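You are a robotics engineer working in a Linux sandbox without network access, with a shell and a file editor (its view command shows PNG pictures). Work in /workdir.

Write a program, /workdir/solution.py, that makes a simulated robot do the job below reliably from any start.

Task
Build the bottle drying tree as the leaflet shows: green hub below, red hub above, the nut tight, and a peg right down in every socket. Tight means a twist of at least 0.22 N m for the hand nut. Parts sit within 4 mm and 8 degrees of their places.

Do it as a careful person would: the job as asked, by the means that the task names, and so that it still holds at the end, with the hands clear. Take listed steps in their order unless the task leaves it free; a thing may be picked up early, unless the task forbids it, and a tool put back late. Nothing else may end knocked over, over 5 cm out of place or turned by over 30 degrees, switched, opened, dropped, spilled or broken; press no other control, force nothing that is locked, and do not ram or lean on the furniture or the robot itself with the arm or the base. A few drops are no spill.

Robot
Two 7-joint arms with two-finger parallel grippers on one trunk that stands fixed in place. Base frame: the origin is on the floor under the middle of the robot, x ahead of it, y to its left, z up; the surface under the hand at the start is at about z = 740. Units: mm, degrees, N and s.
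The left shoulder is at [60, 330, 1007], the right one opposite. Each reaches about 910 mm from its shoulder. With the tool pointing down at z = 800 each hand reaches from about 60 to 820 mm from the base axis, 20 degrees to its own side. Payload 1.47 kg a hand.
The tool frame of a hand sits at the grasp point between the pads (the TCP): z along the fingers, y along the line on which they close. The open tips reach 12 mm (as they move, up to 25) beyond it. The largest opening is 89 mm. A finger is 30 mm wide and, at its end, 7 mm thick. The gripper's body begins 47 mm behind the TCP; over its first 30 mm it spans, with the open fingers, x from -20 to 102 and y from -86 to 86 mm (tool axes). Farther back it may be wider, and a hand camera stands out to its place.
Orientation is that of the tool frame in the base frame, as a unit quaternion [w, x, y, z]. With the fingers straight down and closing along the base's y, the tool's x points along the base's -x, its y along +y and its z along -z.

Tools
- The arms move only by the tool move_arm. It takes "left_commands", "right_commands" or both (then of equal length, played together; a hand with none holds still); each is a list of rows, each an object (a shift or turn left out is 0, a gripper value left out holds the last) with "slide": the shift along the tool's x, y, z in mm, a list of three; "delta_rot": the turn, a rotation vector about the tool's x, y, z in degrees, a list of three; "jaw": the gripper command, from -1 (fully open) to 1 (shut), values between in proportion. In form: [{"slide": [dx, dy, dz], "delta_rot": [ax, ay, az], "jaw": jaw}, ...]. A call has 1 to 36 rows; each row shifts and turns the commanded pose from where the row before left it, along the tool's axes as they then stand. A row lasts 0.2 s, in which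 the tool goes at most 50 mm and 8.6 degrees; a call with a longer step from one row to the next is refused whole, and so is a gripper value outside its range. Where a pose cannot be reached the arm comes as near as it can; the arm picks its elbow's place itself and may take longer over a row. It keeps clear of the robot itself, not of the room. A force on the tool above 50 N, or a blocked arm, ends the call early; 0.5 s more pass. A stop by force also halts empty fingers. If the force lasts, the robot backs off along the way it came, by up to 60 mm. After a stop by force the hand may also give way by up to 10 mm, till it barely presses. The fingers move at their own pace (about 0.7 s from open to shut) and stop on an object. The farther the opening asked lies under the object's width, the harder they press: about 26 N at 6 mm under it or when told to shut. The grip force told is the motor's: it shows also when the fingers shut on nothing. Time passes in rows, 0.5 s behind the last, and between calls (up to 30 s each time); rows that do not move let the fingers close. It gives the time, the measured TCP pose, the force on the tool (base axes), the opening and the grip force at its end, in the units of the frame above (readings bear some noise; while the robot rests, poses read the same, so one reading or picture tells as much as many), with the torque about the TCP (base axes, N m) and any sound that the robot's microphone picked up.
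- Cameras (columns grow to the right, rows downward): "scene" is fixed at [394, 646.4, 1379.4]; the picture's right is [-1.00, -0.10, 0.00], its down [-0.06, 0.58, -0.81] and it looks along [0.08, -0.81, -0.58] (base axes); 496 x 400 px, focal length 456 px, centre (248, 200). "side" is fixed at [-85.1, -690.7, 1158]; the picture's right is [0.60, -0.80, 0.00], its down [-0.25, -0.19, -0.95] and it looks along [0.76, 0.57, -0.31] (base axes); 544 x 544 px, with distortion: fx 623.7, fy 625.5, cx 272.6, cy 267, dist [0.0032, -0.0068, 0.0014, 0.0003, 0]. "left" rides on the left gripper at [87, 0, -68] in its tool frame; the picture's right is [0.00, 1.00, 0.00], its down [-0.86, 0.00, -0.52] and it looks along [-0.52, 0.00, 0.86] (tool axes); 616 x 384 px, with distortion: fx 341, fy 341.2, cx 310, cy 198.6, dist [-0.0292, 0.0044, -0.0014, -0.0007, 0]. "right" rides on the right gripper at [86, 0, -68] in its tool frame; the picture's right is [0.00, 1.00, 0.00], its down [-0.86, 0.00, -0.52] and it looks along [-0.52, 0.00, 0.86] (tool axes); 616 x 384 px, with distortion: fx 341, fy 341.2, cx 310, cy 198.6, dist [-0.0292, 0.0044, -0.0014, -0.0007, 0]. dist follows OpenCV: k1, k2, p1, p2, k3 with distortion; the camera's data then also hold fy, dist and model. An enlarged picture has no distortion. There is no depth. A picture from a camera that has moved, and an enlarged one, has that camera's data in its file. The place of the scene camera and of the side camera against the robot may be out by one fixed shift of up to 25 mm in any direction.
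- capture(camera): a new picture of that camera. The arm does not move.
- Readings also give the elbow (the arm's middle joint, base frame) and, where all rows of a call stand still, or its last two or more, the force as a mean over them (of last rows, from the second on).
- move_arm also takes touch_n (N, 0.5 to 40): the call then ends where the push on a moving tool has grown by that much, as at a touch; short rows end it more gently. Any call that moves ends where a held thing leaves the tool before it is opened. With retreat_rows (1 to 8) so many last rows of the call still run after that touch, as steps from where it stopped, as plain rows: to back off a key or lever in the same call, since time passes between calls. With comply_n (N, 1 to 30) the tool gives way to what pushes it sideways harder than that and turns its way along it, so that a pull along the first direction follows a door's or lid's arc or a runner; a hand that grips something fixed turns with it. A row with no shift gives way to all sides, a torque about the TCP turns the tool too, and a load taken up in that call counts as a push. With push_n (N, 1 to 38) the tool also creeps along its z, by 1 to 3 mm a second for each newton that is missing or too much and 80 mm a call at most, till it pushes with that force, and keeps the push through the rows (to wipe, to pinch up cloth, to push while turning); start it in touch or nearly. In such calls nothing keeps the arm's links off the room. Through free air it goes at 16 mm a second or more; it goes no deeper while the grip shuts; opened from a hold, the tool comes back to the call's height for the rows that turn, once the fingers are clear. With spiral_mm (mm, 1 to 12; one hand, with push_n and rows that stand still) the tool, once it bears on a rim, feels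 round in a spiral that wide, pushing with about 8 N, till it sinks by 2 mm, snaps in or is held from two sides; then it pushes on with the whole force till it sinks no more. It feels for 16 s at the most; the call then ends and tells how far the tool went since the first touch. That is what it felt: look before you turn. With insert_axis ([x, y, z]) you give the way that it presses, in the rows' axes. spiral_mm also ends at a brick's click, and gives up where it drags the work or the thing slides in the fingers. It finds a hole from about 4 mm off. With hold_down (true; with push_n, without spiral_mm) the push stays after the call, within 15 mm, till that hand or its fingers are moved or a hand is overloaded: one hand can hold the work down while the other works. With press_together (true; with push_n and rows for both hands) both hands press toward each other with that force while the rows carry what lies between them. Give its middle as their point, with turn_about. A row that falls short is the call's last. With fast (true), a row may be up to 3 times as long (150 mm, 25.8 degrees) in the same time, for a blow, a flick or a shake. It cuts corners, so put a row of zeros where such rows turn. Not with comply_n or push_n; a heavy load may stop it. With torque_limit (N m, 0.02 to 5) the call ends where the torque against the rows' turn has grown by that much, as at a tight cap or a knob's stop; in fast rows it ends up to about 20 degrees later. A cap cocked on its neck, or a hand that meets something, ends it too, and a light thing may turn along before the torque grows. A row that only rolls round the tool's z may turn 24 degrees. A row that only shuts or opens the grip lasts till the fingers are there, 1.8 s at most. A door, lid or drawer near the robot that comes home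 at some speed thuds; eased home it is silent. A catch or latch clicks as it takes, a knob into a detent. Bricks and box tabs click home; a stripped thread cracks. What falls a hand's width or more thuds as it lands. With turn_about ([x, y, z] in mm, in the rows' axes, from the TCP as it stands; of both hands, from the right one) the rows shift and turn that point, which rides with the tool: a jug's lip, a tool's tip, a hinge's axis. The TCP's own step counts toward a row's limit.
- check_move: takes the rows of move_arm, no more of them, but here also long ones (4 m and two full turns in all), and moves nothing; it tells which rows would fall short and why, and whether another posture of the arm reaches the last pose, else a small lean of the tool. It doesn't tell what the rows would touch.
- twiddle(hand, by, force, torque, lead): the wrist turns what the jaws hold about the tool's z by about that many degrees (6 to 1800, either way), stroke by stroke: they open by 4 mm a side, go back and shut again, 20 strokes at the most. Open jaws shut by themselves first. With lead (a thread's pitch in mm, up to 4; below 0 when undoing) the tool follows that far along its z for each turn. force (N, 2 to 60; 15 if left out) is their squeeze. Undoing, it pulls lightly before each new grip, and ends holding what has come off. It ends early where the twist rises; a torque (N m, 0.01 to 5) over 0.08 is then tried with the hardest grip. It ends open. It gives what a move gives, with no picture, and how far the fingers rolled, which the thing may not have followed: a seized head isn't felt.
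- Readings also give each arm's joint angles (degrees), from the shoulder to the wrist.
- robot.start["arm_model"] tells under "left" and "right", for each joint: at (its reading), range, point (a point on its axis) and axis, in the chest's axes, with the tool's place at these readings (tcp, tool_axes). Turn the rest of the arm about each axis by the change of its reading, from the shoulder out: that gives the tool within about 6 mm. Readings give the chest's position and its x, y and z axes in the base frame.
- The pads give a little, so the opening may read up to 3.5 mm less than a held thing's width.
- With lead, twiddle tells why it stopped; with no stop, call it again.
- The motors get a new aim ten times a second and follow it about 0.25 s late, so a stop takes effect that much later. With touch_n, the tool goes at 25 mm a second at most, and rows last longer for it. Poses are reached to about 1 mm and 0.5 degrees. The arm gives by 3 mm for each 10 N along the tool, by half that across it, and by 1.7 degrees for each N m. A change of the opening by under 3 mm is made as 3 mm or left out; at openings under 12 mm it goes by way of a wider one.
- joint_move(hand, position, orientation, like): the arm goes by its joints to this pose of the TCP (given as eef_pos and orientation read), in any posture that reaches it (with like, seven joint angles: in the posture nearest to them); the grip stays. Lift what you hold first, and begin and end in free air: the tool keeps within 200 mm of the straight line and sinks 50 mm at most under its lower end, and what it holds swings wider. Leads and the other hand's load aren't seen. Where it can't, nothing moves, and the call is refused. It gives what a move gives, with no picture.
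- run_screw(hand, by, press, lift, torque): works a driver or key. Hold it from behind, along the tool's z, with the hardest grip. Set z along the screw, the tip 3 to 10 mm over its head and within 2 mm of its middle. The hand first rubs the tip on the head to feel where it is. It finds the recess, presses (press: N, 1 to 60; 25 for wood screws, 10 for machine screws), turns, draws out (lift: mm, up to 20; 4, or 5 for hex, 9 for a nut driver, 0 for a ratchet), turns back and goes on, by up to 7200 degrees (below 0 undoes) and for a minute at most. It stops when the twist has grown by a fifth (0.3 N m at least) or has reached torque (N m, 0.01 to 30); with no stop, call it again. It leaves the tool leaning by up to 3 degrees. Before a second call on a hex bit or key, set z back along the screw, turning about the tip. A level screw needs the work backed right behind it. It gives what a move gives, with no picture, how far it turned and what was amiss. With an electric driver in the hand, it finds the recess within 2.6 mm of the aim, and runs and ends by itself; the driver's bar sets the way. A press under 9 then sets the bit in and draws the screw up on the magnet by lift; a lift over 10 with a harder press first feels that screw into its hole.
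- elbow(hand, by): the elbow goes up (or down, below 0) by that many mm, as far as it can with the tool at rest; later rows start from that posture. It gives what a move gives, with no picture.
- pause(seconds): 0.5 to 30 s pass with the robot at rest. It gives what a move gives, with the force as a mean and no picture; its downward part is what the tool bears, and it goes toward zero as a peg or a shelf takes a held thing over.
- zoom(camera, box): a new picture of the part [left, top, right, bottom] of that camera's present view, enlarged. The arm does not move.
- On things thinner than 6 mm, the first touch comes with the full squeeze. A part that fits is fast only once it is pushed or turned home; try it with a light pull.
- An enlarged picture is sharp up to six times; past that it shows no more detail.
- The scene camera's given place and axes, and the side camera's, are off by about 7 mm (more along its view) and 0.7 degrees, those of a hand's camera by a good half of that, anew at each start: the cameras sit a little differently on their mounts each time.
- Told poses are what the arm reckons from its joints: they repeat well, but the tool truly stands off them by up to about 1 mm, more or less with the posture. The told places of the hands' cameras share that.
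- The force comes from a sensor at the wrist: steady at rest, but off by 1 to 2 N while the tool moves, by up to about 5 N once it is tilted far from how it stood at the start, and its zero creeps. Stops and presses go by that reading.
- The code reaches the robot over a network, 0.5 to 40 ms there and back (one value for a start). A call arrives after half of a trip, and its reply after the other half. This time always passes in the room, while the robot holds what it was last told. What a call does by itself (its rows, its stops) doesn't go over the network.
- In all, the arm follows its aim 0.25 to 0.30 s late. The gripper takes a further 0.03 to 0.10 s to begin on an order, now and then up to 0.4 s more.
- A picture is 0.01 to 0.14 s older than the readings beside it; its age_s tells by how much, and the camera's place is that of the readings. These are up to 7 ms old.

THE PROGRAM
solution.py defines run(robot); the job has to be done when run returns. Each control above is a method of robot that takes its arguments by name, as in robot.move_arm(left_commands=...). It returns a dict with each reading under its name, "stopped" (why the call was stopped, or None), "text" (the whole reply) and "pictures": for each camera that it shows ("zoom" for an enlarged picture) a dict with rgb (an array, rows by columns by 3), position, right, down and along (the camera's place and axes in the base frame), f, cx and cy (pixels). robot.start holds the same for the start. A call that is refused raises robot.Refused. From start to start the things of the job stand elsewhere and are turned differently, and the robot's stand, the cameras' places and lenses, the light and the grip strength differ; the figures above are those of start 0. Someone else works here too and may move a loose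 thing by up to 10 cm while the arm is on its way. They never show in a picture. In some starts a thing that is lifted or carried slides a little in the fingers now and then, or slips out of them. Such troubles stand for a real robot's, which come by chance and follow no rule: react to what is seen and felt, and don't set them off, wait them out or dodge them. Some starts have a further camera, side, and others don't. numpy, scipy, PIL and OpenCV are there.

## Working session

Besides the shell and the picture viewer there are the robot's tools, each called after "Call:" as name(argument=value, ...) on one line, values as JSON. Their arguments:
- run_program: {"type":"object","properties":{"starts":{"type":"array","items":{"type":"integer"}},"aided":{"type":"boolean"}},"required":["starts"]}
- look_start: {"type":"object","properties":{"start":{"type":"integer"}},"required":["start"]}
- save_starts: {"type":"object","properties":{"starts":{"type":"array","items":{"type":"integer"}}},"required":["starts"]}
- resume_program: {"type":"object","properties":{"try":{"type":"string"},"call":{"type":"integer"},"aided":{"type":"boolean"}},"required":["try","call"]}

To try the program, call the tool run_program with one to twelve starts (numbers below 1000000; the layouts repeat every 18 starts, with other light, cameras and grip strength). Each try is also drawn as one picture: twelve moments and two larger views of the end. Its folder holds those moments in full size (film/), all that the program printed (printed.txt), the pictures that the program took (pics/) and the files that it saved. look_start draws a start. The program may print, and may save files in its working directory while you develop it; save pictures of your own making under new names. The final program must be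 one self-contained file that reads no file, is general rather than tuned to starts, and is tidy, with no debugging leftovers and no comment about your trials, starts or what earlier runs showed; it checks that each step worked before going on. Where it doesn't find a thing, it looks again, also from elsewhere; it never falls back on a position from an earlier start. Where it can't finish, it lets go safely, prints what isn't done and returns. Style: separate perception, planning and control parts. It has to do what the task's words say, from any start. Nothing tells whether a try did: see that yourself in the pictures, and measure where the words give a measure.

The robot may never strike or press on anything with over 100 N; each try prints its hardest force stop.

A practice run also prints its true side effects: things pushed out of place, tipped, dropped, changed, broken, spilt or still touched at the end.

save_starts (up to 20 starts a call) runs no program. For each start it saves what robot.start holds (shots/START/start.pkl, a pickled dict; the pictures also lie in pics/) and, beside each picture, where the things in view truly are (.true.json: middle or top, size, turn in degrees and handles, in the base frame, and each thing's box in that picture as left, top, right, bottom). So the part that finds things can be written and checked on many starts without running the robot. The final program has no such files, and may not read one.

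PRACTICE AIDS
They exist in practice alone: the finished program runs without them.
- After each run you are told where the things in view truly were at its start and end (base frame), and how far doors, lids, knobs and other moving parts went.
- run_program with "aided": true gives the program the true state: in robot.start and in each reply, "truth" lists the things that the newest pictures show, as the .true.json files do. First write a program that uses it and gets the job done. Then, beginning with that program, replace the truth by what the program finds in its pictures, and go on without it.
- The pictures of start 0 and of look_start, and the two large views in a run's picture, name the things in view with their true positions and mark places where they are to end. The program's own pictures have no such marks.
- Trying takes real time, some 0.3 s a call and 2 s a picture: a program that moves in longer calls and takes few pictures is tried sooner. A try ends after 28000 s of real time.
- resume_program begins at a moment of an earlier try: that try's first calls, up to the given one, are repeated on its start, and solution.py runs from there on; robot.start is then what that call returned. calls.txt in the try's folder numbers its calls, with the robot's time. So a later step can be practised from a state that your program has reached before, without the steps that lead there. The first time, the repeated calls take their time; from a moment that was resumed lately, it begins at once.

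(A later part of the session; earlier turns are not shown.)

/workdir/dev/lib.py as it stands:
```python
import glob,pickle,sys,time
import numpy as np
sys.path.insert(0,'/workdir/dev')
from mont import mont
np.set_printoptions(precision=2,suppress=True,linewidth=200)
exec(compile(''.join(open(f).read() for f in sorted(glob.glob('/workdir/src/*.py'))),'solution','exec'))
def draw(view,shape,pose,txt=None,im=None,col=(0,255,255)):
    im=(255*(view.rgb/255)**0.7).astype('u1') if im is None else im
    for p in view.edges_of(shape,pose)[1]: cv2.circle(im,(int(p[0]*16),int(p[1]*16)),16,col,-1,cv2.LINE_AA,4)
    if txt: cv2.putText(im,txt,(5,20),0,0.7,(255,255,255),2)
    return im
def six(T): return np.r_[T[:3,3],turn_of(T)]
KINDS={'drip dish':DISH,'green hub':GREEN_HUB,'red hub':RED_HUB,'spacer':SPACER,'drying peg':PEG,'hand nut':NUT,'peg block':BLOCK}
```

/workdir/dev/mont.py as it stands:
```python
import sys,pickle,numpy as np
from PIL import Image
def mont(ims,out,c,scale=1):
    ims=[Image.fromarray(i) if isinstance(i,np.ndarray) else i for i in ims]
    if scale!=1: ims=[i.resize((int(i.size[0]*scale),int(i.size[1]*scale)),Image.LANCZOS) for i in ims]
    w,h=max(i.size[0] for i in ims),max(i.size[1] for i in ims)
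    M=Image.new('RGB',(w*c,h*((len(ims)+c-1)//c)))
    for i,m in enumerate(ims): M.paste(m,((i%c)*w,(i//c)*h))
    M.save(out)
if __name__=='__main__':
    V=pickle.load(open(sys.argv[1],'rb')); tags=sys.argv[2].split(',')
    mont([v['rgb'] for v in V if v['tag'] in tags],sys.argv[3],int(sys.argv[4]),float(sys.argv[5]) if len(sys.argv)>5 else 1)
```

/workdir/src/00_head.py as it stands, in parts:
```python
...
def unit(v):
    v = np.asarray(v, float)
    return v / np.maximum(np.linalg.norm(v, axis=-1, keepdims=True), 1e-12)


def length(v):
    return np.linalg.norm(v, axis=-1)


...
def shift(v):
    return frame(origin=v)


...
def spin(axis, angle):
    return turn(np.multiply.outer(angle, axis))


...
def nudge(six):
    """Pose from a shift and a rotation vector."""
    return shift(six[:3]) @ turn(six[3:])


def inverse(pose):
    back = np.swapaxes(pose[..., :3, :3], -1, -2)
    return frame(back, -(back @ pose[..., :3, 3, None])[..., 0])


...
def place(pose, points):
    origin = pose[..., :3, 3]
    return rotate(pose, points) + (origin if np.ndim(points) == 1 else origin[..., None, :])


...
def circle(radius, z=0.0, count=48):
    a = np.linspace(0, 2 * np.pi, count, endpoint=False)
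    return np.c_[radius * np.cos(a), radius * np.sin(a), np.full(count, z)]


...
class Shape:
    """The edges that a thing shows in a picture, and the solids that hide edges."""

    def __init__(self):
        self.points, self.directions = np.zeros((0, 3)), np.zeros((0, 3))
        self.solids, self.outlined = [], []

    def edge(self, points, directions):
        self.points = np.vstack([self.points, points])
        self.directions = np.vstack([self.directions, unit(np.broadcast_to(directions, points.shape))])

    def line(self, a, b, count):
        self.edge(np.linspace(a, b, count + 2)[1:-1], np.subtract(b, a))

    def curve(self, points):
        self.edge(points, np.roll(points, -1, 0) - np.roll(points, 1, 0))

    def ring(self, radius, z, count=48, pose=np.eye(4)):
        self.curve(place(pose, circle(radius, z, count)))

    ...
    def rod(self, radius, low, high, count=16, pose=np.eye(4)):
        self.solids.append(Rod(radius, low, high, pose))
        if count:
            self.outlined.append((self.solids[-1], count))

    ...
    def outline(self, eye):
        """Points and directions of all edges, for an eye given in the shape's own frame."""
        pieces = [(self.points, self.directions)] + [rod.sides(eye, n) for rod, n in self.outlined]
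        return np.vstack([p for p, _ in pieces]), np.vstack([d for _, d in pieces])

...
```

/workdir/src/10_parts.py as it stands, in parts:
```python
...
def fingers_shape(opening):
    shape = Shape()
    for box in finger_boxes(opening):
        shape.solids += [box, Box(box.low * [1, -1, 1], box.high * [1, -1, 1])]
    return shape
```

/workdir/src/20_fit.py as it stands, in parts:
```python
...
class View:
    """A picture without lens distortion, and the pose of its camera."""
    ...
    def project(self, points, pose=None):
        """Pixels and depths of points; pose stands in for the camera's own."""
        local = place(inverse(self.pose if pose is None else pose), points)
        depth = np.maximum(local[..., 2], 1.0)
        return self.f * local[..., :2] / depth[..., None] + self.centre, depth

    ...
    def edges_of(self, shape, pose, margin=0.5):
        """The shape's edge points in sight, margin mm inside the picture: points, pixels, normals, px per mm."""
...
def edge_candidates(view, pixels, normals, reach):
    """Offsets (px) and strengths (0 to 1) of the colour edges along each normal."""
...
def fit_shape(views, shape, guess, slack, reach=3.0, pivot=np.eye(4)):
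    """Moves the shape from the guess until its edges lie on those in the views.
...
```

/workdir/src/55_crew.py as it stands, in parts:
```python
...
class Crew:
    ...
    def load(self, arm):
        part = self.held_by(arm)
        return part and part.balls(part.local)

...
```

View /tmp/m.png

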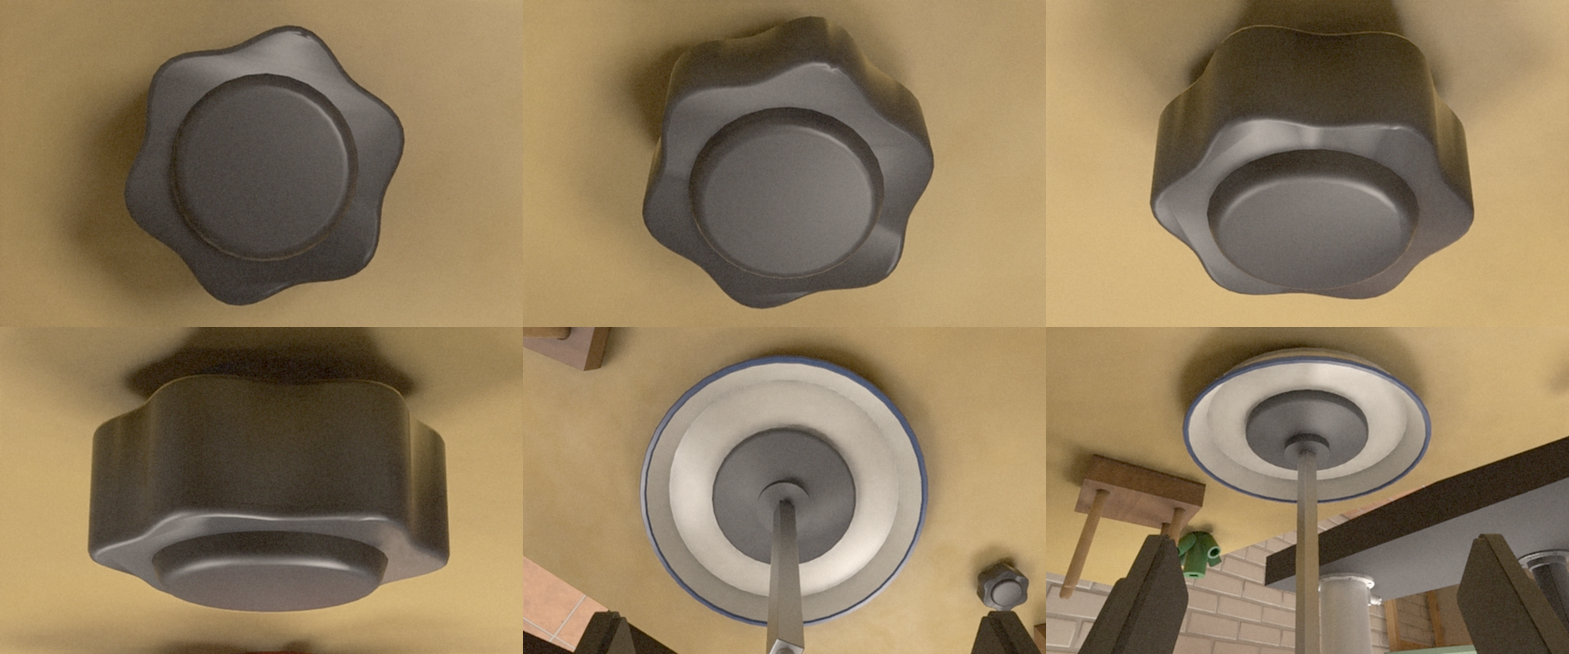

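```bash
cd /workdir/dev && cat > t5.py <<'E'
from lib import *
V=pickle.load(open('/workdir/data/nutviews.pkl','rb'))
def mk(d):
    c=d['cam']; v=View(dict(f=d['f'],cx=d['centre'][0],cy=d['centre'][1],rgb=d['rgb'],right=c[:3,0],down=c[:3,1],along=c[:3,2],position=c[:3,3])); v.blockers.append((fingers_shape(d['opening']),d['tool'])); return v
A=np.linspace(0,2*np.pi,96,endpoint=False)
def nut(p):
    a,b,c,z0,z1,rc,zc=p; s=Shape(); r=a+b*np.cos(6*A)+c*np.cos(12*A)
    s.curve(circle(r,z1,96)); s.curve(circle(r,z0,96)); s.ring(rc,zc,24)
    s.rod(a-b+c-.1,z0,z1,0); s.rod(rc-.3,0,22.5,0)
    for i in range(6): s.rod(4.5,z0,z1,0,spin(Z,60*i)@shift([a+b+c-4.6,0,0]))
    return s
def dish(p):
    s=Shape(); s.ring(p[0],p[1],120); s.ring(p[2],p[3],120); s.ring(p[4],p[5],60); s.ring(p[4],p[6],60); s.rod(p[4],p[5],p[6],0); s.rod(9,30,207,0); return s
ims=[]
for name,make,p in(('nut',nut,[18.15,1.57,0,7.4,20.2,12.4,20.2]),('dish',dish,[104.5,29.8,100.4,27.9,55,10,21.6])):
    D=[d for d in V if d['kind']==name]; vs=[mk(d) for d in D]; p=np.array(p,float); n=len(p)
    P=fit_shape(vs,make(p),D[0]['pose'],[3,3,.01,.01,.01,3],3)[0]; x=np.r_[p,np.zeros(3),np.zeros(3*len(vs))]
    pose=lambda x,i: P@nudge([x[n],x[n+1],0,0,0,x[n+2]])@shift(x[n+3+3*i:n+6+3*i])
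    for reach in (14,10,8,6,4,4,3,3):
        obs=[]; s=make(x[:n])
        for i,v in enumerate(vs):
            pts,px,N,sc=v.edges_of(s,pose(x,i)); idx=np.array([length(s.points-q).argmin() for q in pts])
            pl,st=edge_candidates(v,px,N,reach); b=st*np.exp(-.5*(pl/reach/.6)**2); j=b.argmax(1); r=np.arange(len(j))
            obs.append((idx,px+N*pl[r,j][:,None],N,np.sqrt(st[r,j])))
        def res(x):
            s=make(x[:n]); return np.concatenate([w*np.sum((v.project(place(pose(x,i),s.points[idx]))[0]-t)*N,1) for i,(v,(idx,t,N,w)) in enumerate(zip(vs,obs))]+[x[n+3:]/.1])
        x=least_squares(res,x,loss='soft_l1').x
    print(name,x[:n],x[n+3:].reshape(-1,3))
    for i,v in enumerate(vs):
        Q,s=fit_shape([v],make(x[:n]),pose(x,i),[5,5,5,2,2,3],2); print('  free',six(inverse(pose(x,i))@Q),s); ims.append(draw(v,make(x[:n]),pose(x,i)))
mont(ims,'/tmp/m.png',3,.85)
E
python3 t5.py
```

```text
Traceback (most recent call last):
  File "/workdir/dev/t5.py", line 23, in <module>
    pl,st=edge_candidates(v,px,N,reach); b=st*np.exp(-.5*(pl/reach/.6)**2); j=b.argmax(1); r=np.arange(len(j))
          ~~~~~~~~~~~~~~~^^^^^^^^^^^^^^
  File "solution", line 461, in edge_candidates
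  File "solution", line 449, in contrast
cv2.error: OpenCV(4.12.0) /io/opencv/modules/imgproc/src/imgwarp.cpp:1703: error: (-215:Assertion failed) !_map1.empty() in function 'remap'
```

View /tmp/m.png

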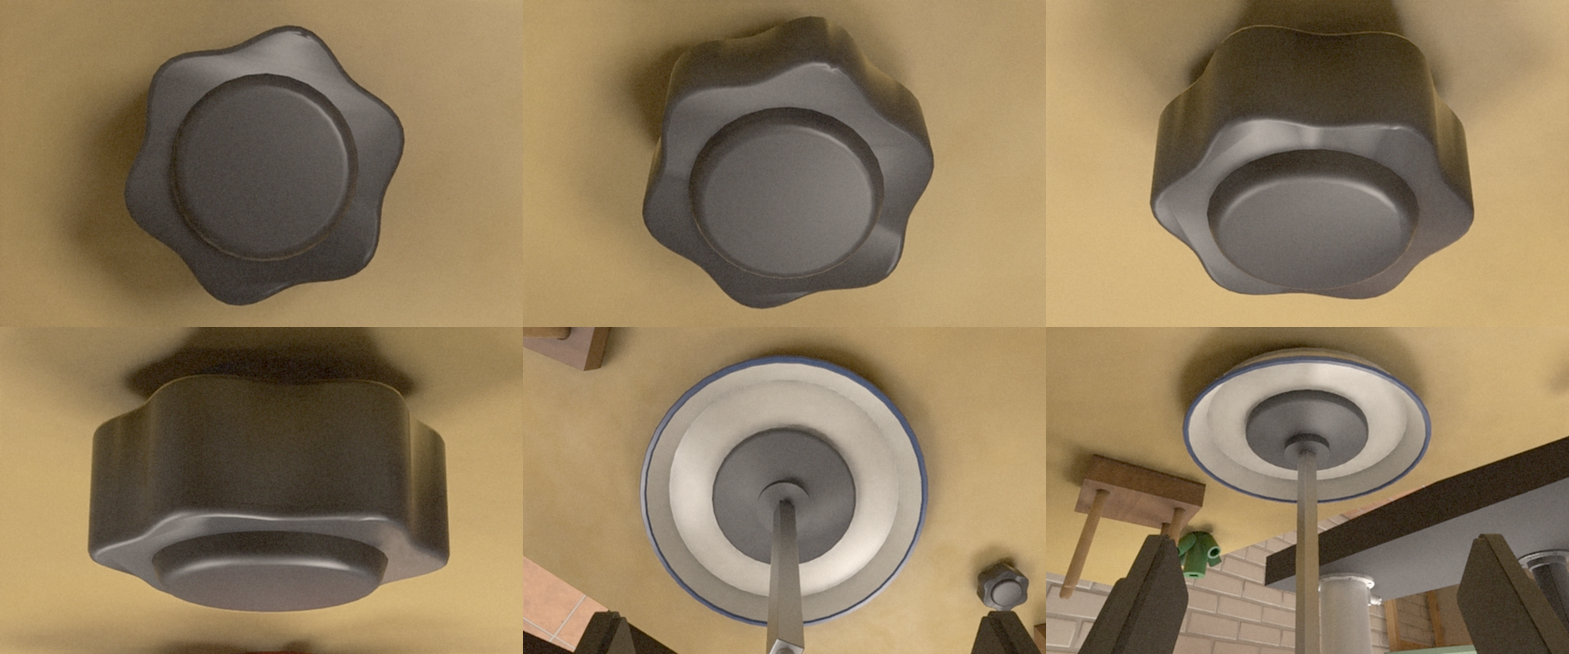

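```bash
cd /workdir/dev && sed -i 's|+\[x\[n+3:\]/.1\])|+[x[n+3:]/.1,(x[:n]-p)/2,x[n:n+3]/2])|' t5.py && sed -i 's|        x=least_squares(res,x,loss=.soft_l1.).x|        x=least_squares(res,x,loss="soft_l1",x_scale=0.1).x; print(reach,x[:n+3],[len(o[0]) for o in obs])|' t5.py && python3 t5.py
```

```text
14 [18.16  1.55  0.03  6.69 20.3  12.87 20.19 -0.06 -0.02  0.03] [130, 152, 157, 136]
10 [18.15  1.49  0.03  6.44 20.43 12.4  20.2  -0.02 -0.1   0.17] [111, 139, 144, 122]
8 [18.11  1.43  0.04  6.39 20.57 12.4  20.2   0.02 -0.2   0.33] [111, 139, 144, 131]
6 [18.11  1.42  0.03  6.15 20.5  12.4  20.2   0.02 -0.2   0.39] [108, 139, 145, 133]
4 [18.11  1.41  0.04  6.02 20.47 12.4  20.2   0.02 -0.2   0.35] [108, 139, 145, 132]
4 [18.1   1.4   0.03  5.91 20.47 12.4  20.2   0.03 -0.22  0.32] [108, 139, 145, 131]
3 [18.09  1.39  0.04  5.86 20.5  12.4  20.2   0.03 -0.23  0.27] [108, 139, 145, 131]
3 [18.08  1.39  0.03  5.85 20.5  12.4  20.2   0.03 -0.24  0.26] [108, 139, 145, 132]
nut [18.08  1.39  0.03  5.85 20.5  12.4  20.2 ] [[ 0.02 -0.03  2.6 ]
 [ 0.09  0.04  0.02]
 [ 0.01  0.3  -0.03]
 [-1.32 -0.66 -0.92]]
  free [-0.34  0.12  0.05  0.4   1.09  0.08] 0.9904761904761905
  free [ 0.52 -0.64  0.75 -1.09 -0.59  0.19] 0.9214285714285714
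  free [ 0.38  0.34  0.3   0.43 -0.32 -0.03] 0.9724137931034482
  free [ 1.55  0.97  0.31 -0.09  0.17  0.14] 0.924812030075188
14 [104.34  30.11 100.27  28.37  54.41   8.81  17.98   0.21   0.1   -0.18] [304, 314]
10 [104.32  30.14 100.28  28.37  54.42   8.82  18.04   0.2    0.09   0.  ] [304, 313]
8 [104.29  30.15 100.27  28.39  54.3    8.68  18.42   0.22   0.08  -0.  ] [304, 314]
6 [104.28  30.17 100.26  28.42  54.18   8.54  18.64   0.24   0.04   0.01] [304, 314]
4 [104.27  30.19 100.26  28.42  54.06   8.38  18.84   0.23   0.03  -0.  ] [304, 314]
4 [104.27  30.18 100.26  28.42  54.03   8.36  18.87   0.23   0.03   0.  ] [304, 314]
3 [104.27  30.18 100.26  28.42  53.99   8.3   18.93   0.23   0.01  -0.  ] [304, 314]
3 [104.27  30.18 100.26  28.42  53.96   8.27  18.96   0.23   0.01   0.  ] [304, 314]
dish [104.27  30.18 100.26  28.42  53.96   8.27  18.96] [[-0.01 -0.01  0.03]
 [ 0.01  0.01 -0.04]]
  free [ 0.01  0.    0.11  0.16 -0.04  0.  ] 0.9144736842105263
  free [ 0.43 -0.54  0.33 -0.23 -0.2  -0.  ] 0.9267515923566879
```

```bash
cd /workdir && python3 - <<'E'
p='/workdir/src/00_head.py'; s=open(p).read()
s=s.replace('''    """The edges that a thing shows in a picture, and the solids that hide edges."""

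    def __init__(self):
        self.points, self.directions = np.zeros((0, 3)), np.zeros((0, 3))
''','''    """The edges that a thing shows in a picture, and the solids that hide edges.

    A rounded edge is given by the core of its rounding, with a bulge from there to its surface.
    """

    def __init__(self):
        self.points, self.directions, self.bulges = np.zeros((3, 0, 3))
''')
s=s.replace('''    def edge(self, points, directions):
        self.points = np.vstack([self.points, points])
''','''    def edge(self, points, directions, bulges=0.0):
        self.points = np.vstack([self.points, points])
        self.bulges = np.vstack([self.bulges, np.broadcast_to(bulges, points.shape)])
''')
s=s.replace('''    def curve(self, points):
        self.edge(points, np.roll(points, -1, 0) - np.roll(points, 1, 0))
''','''    def curve(self, points, bulges=0.0):
        self.edge(points, np.roll(points, -1, 0) - np.roll(points, 1, 0), bulges)
''')
s=s.replace('''        pieces = [(self.points, self.directions)] + [rod''','''        across, radii = unit(np.cross(self.directions, eye - self.points)), length(self.bulges)[:, None]
        reach = np.sum(across * self.bulges, 1, keepdims=True)
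        points = self.points + self.bulges + across * (np.clip(math.sqrt(2) * reach, -radii, radii) - reach)
        pieces = [(points, self.directions)] + [rod''')
open(p,'w').write(s)
p='/workdir/dev/t5.py'; s=open(p).read()
a=s.index('def nut'); b=s.index('def dish')
s=s[:a]+'''def nut(p):
    a,b,c,z0,z1,rc,ro=p; s=Shape(); r=a+b*np.cos(6*A)+c*np.cos(12*A)-ro
    s.curve(circle(r,z1-ro,96),ro*unit(circle(1,1,96))); s.curve(circle(r,z0+ro,96),ro*unit(circle(1,-1,96))); s.ring(rc,z1,24)
    s.rod(a-b+c-.3,z0+.3,z1-.3,0); s.rod(rc-.3,0,22.5,0)
    for i in range(6): s.rod(4.5,z0+.5,z1-.5,0,spin(Z,60*i)@shift([a+b+c-4.7,0,0]))
    return s
'''+s[b:]
s=s.replace("length(s.points-q)","length(s.outline(place(inverse(pose(x,i)),v.pose[:3,3]))[0]-q)").replace("s.points[idx]","s.outline(place(inverse(pose(x,i)),v.pose[:3,3]))[0][idx]").replace("[18.15,1.57,0,7.4,20.2,12.4,20.2]","[18.4,1.57,0,6,20.5,12.4,1.]").replace("[x[n+3:]/.1,","[np.tile(x[n+3:]/.5,30),").replace("; print(reach,x[:n+3],[len(o[0]) for o in obs])","")
open(p,'w').write(s)
E
cd dev; python3 t5.py
```

```text
nut [18.51  1.37  0.08  5.   20.36 13.03  1.33] [[-0.03  0.05  0.1 ]
 [ 0.21  0.07  0.04]
 [-0.19 -0.03  0.11]
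 [ 0.01 -0.08 -0.28]]
  free [-0.33  0.04  0.06  0.15  1.13 -0.08] 0.9846153846153847
  free [ 0.16 -0.27  0.2  -1.   -0.43  0.08] 0.9139072847682119
  free [ 0.1   0.11  0.07  0.23 -0.16  0.04] 0.9466666666666667
  free [-0.19 -0.07 -0.09  0.14 -0.   -0.09] 0.9922480620155039
dish [104.28  30.17 100.26  28.42  53.99   8.29  18.93] [[-0.01 -0.01  0.03]
 [ 0.01  0.01 -0.03]]
  free [ 0.01 -0.01  0.1   0.17 -0.02  0.  ] 0.9144736842105263
  free [ 0.43 -0.54  0.33 -0.23 -0.2  -0.  ] 0.9267515923566879
```

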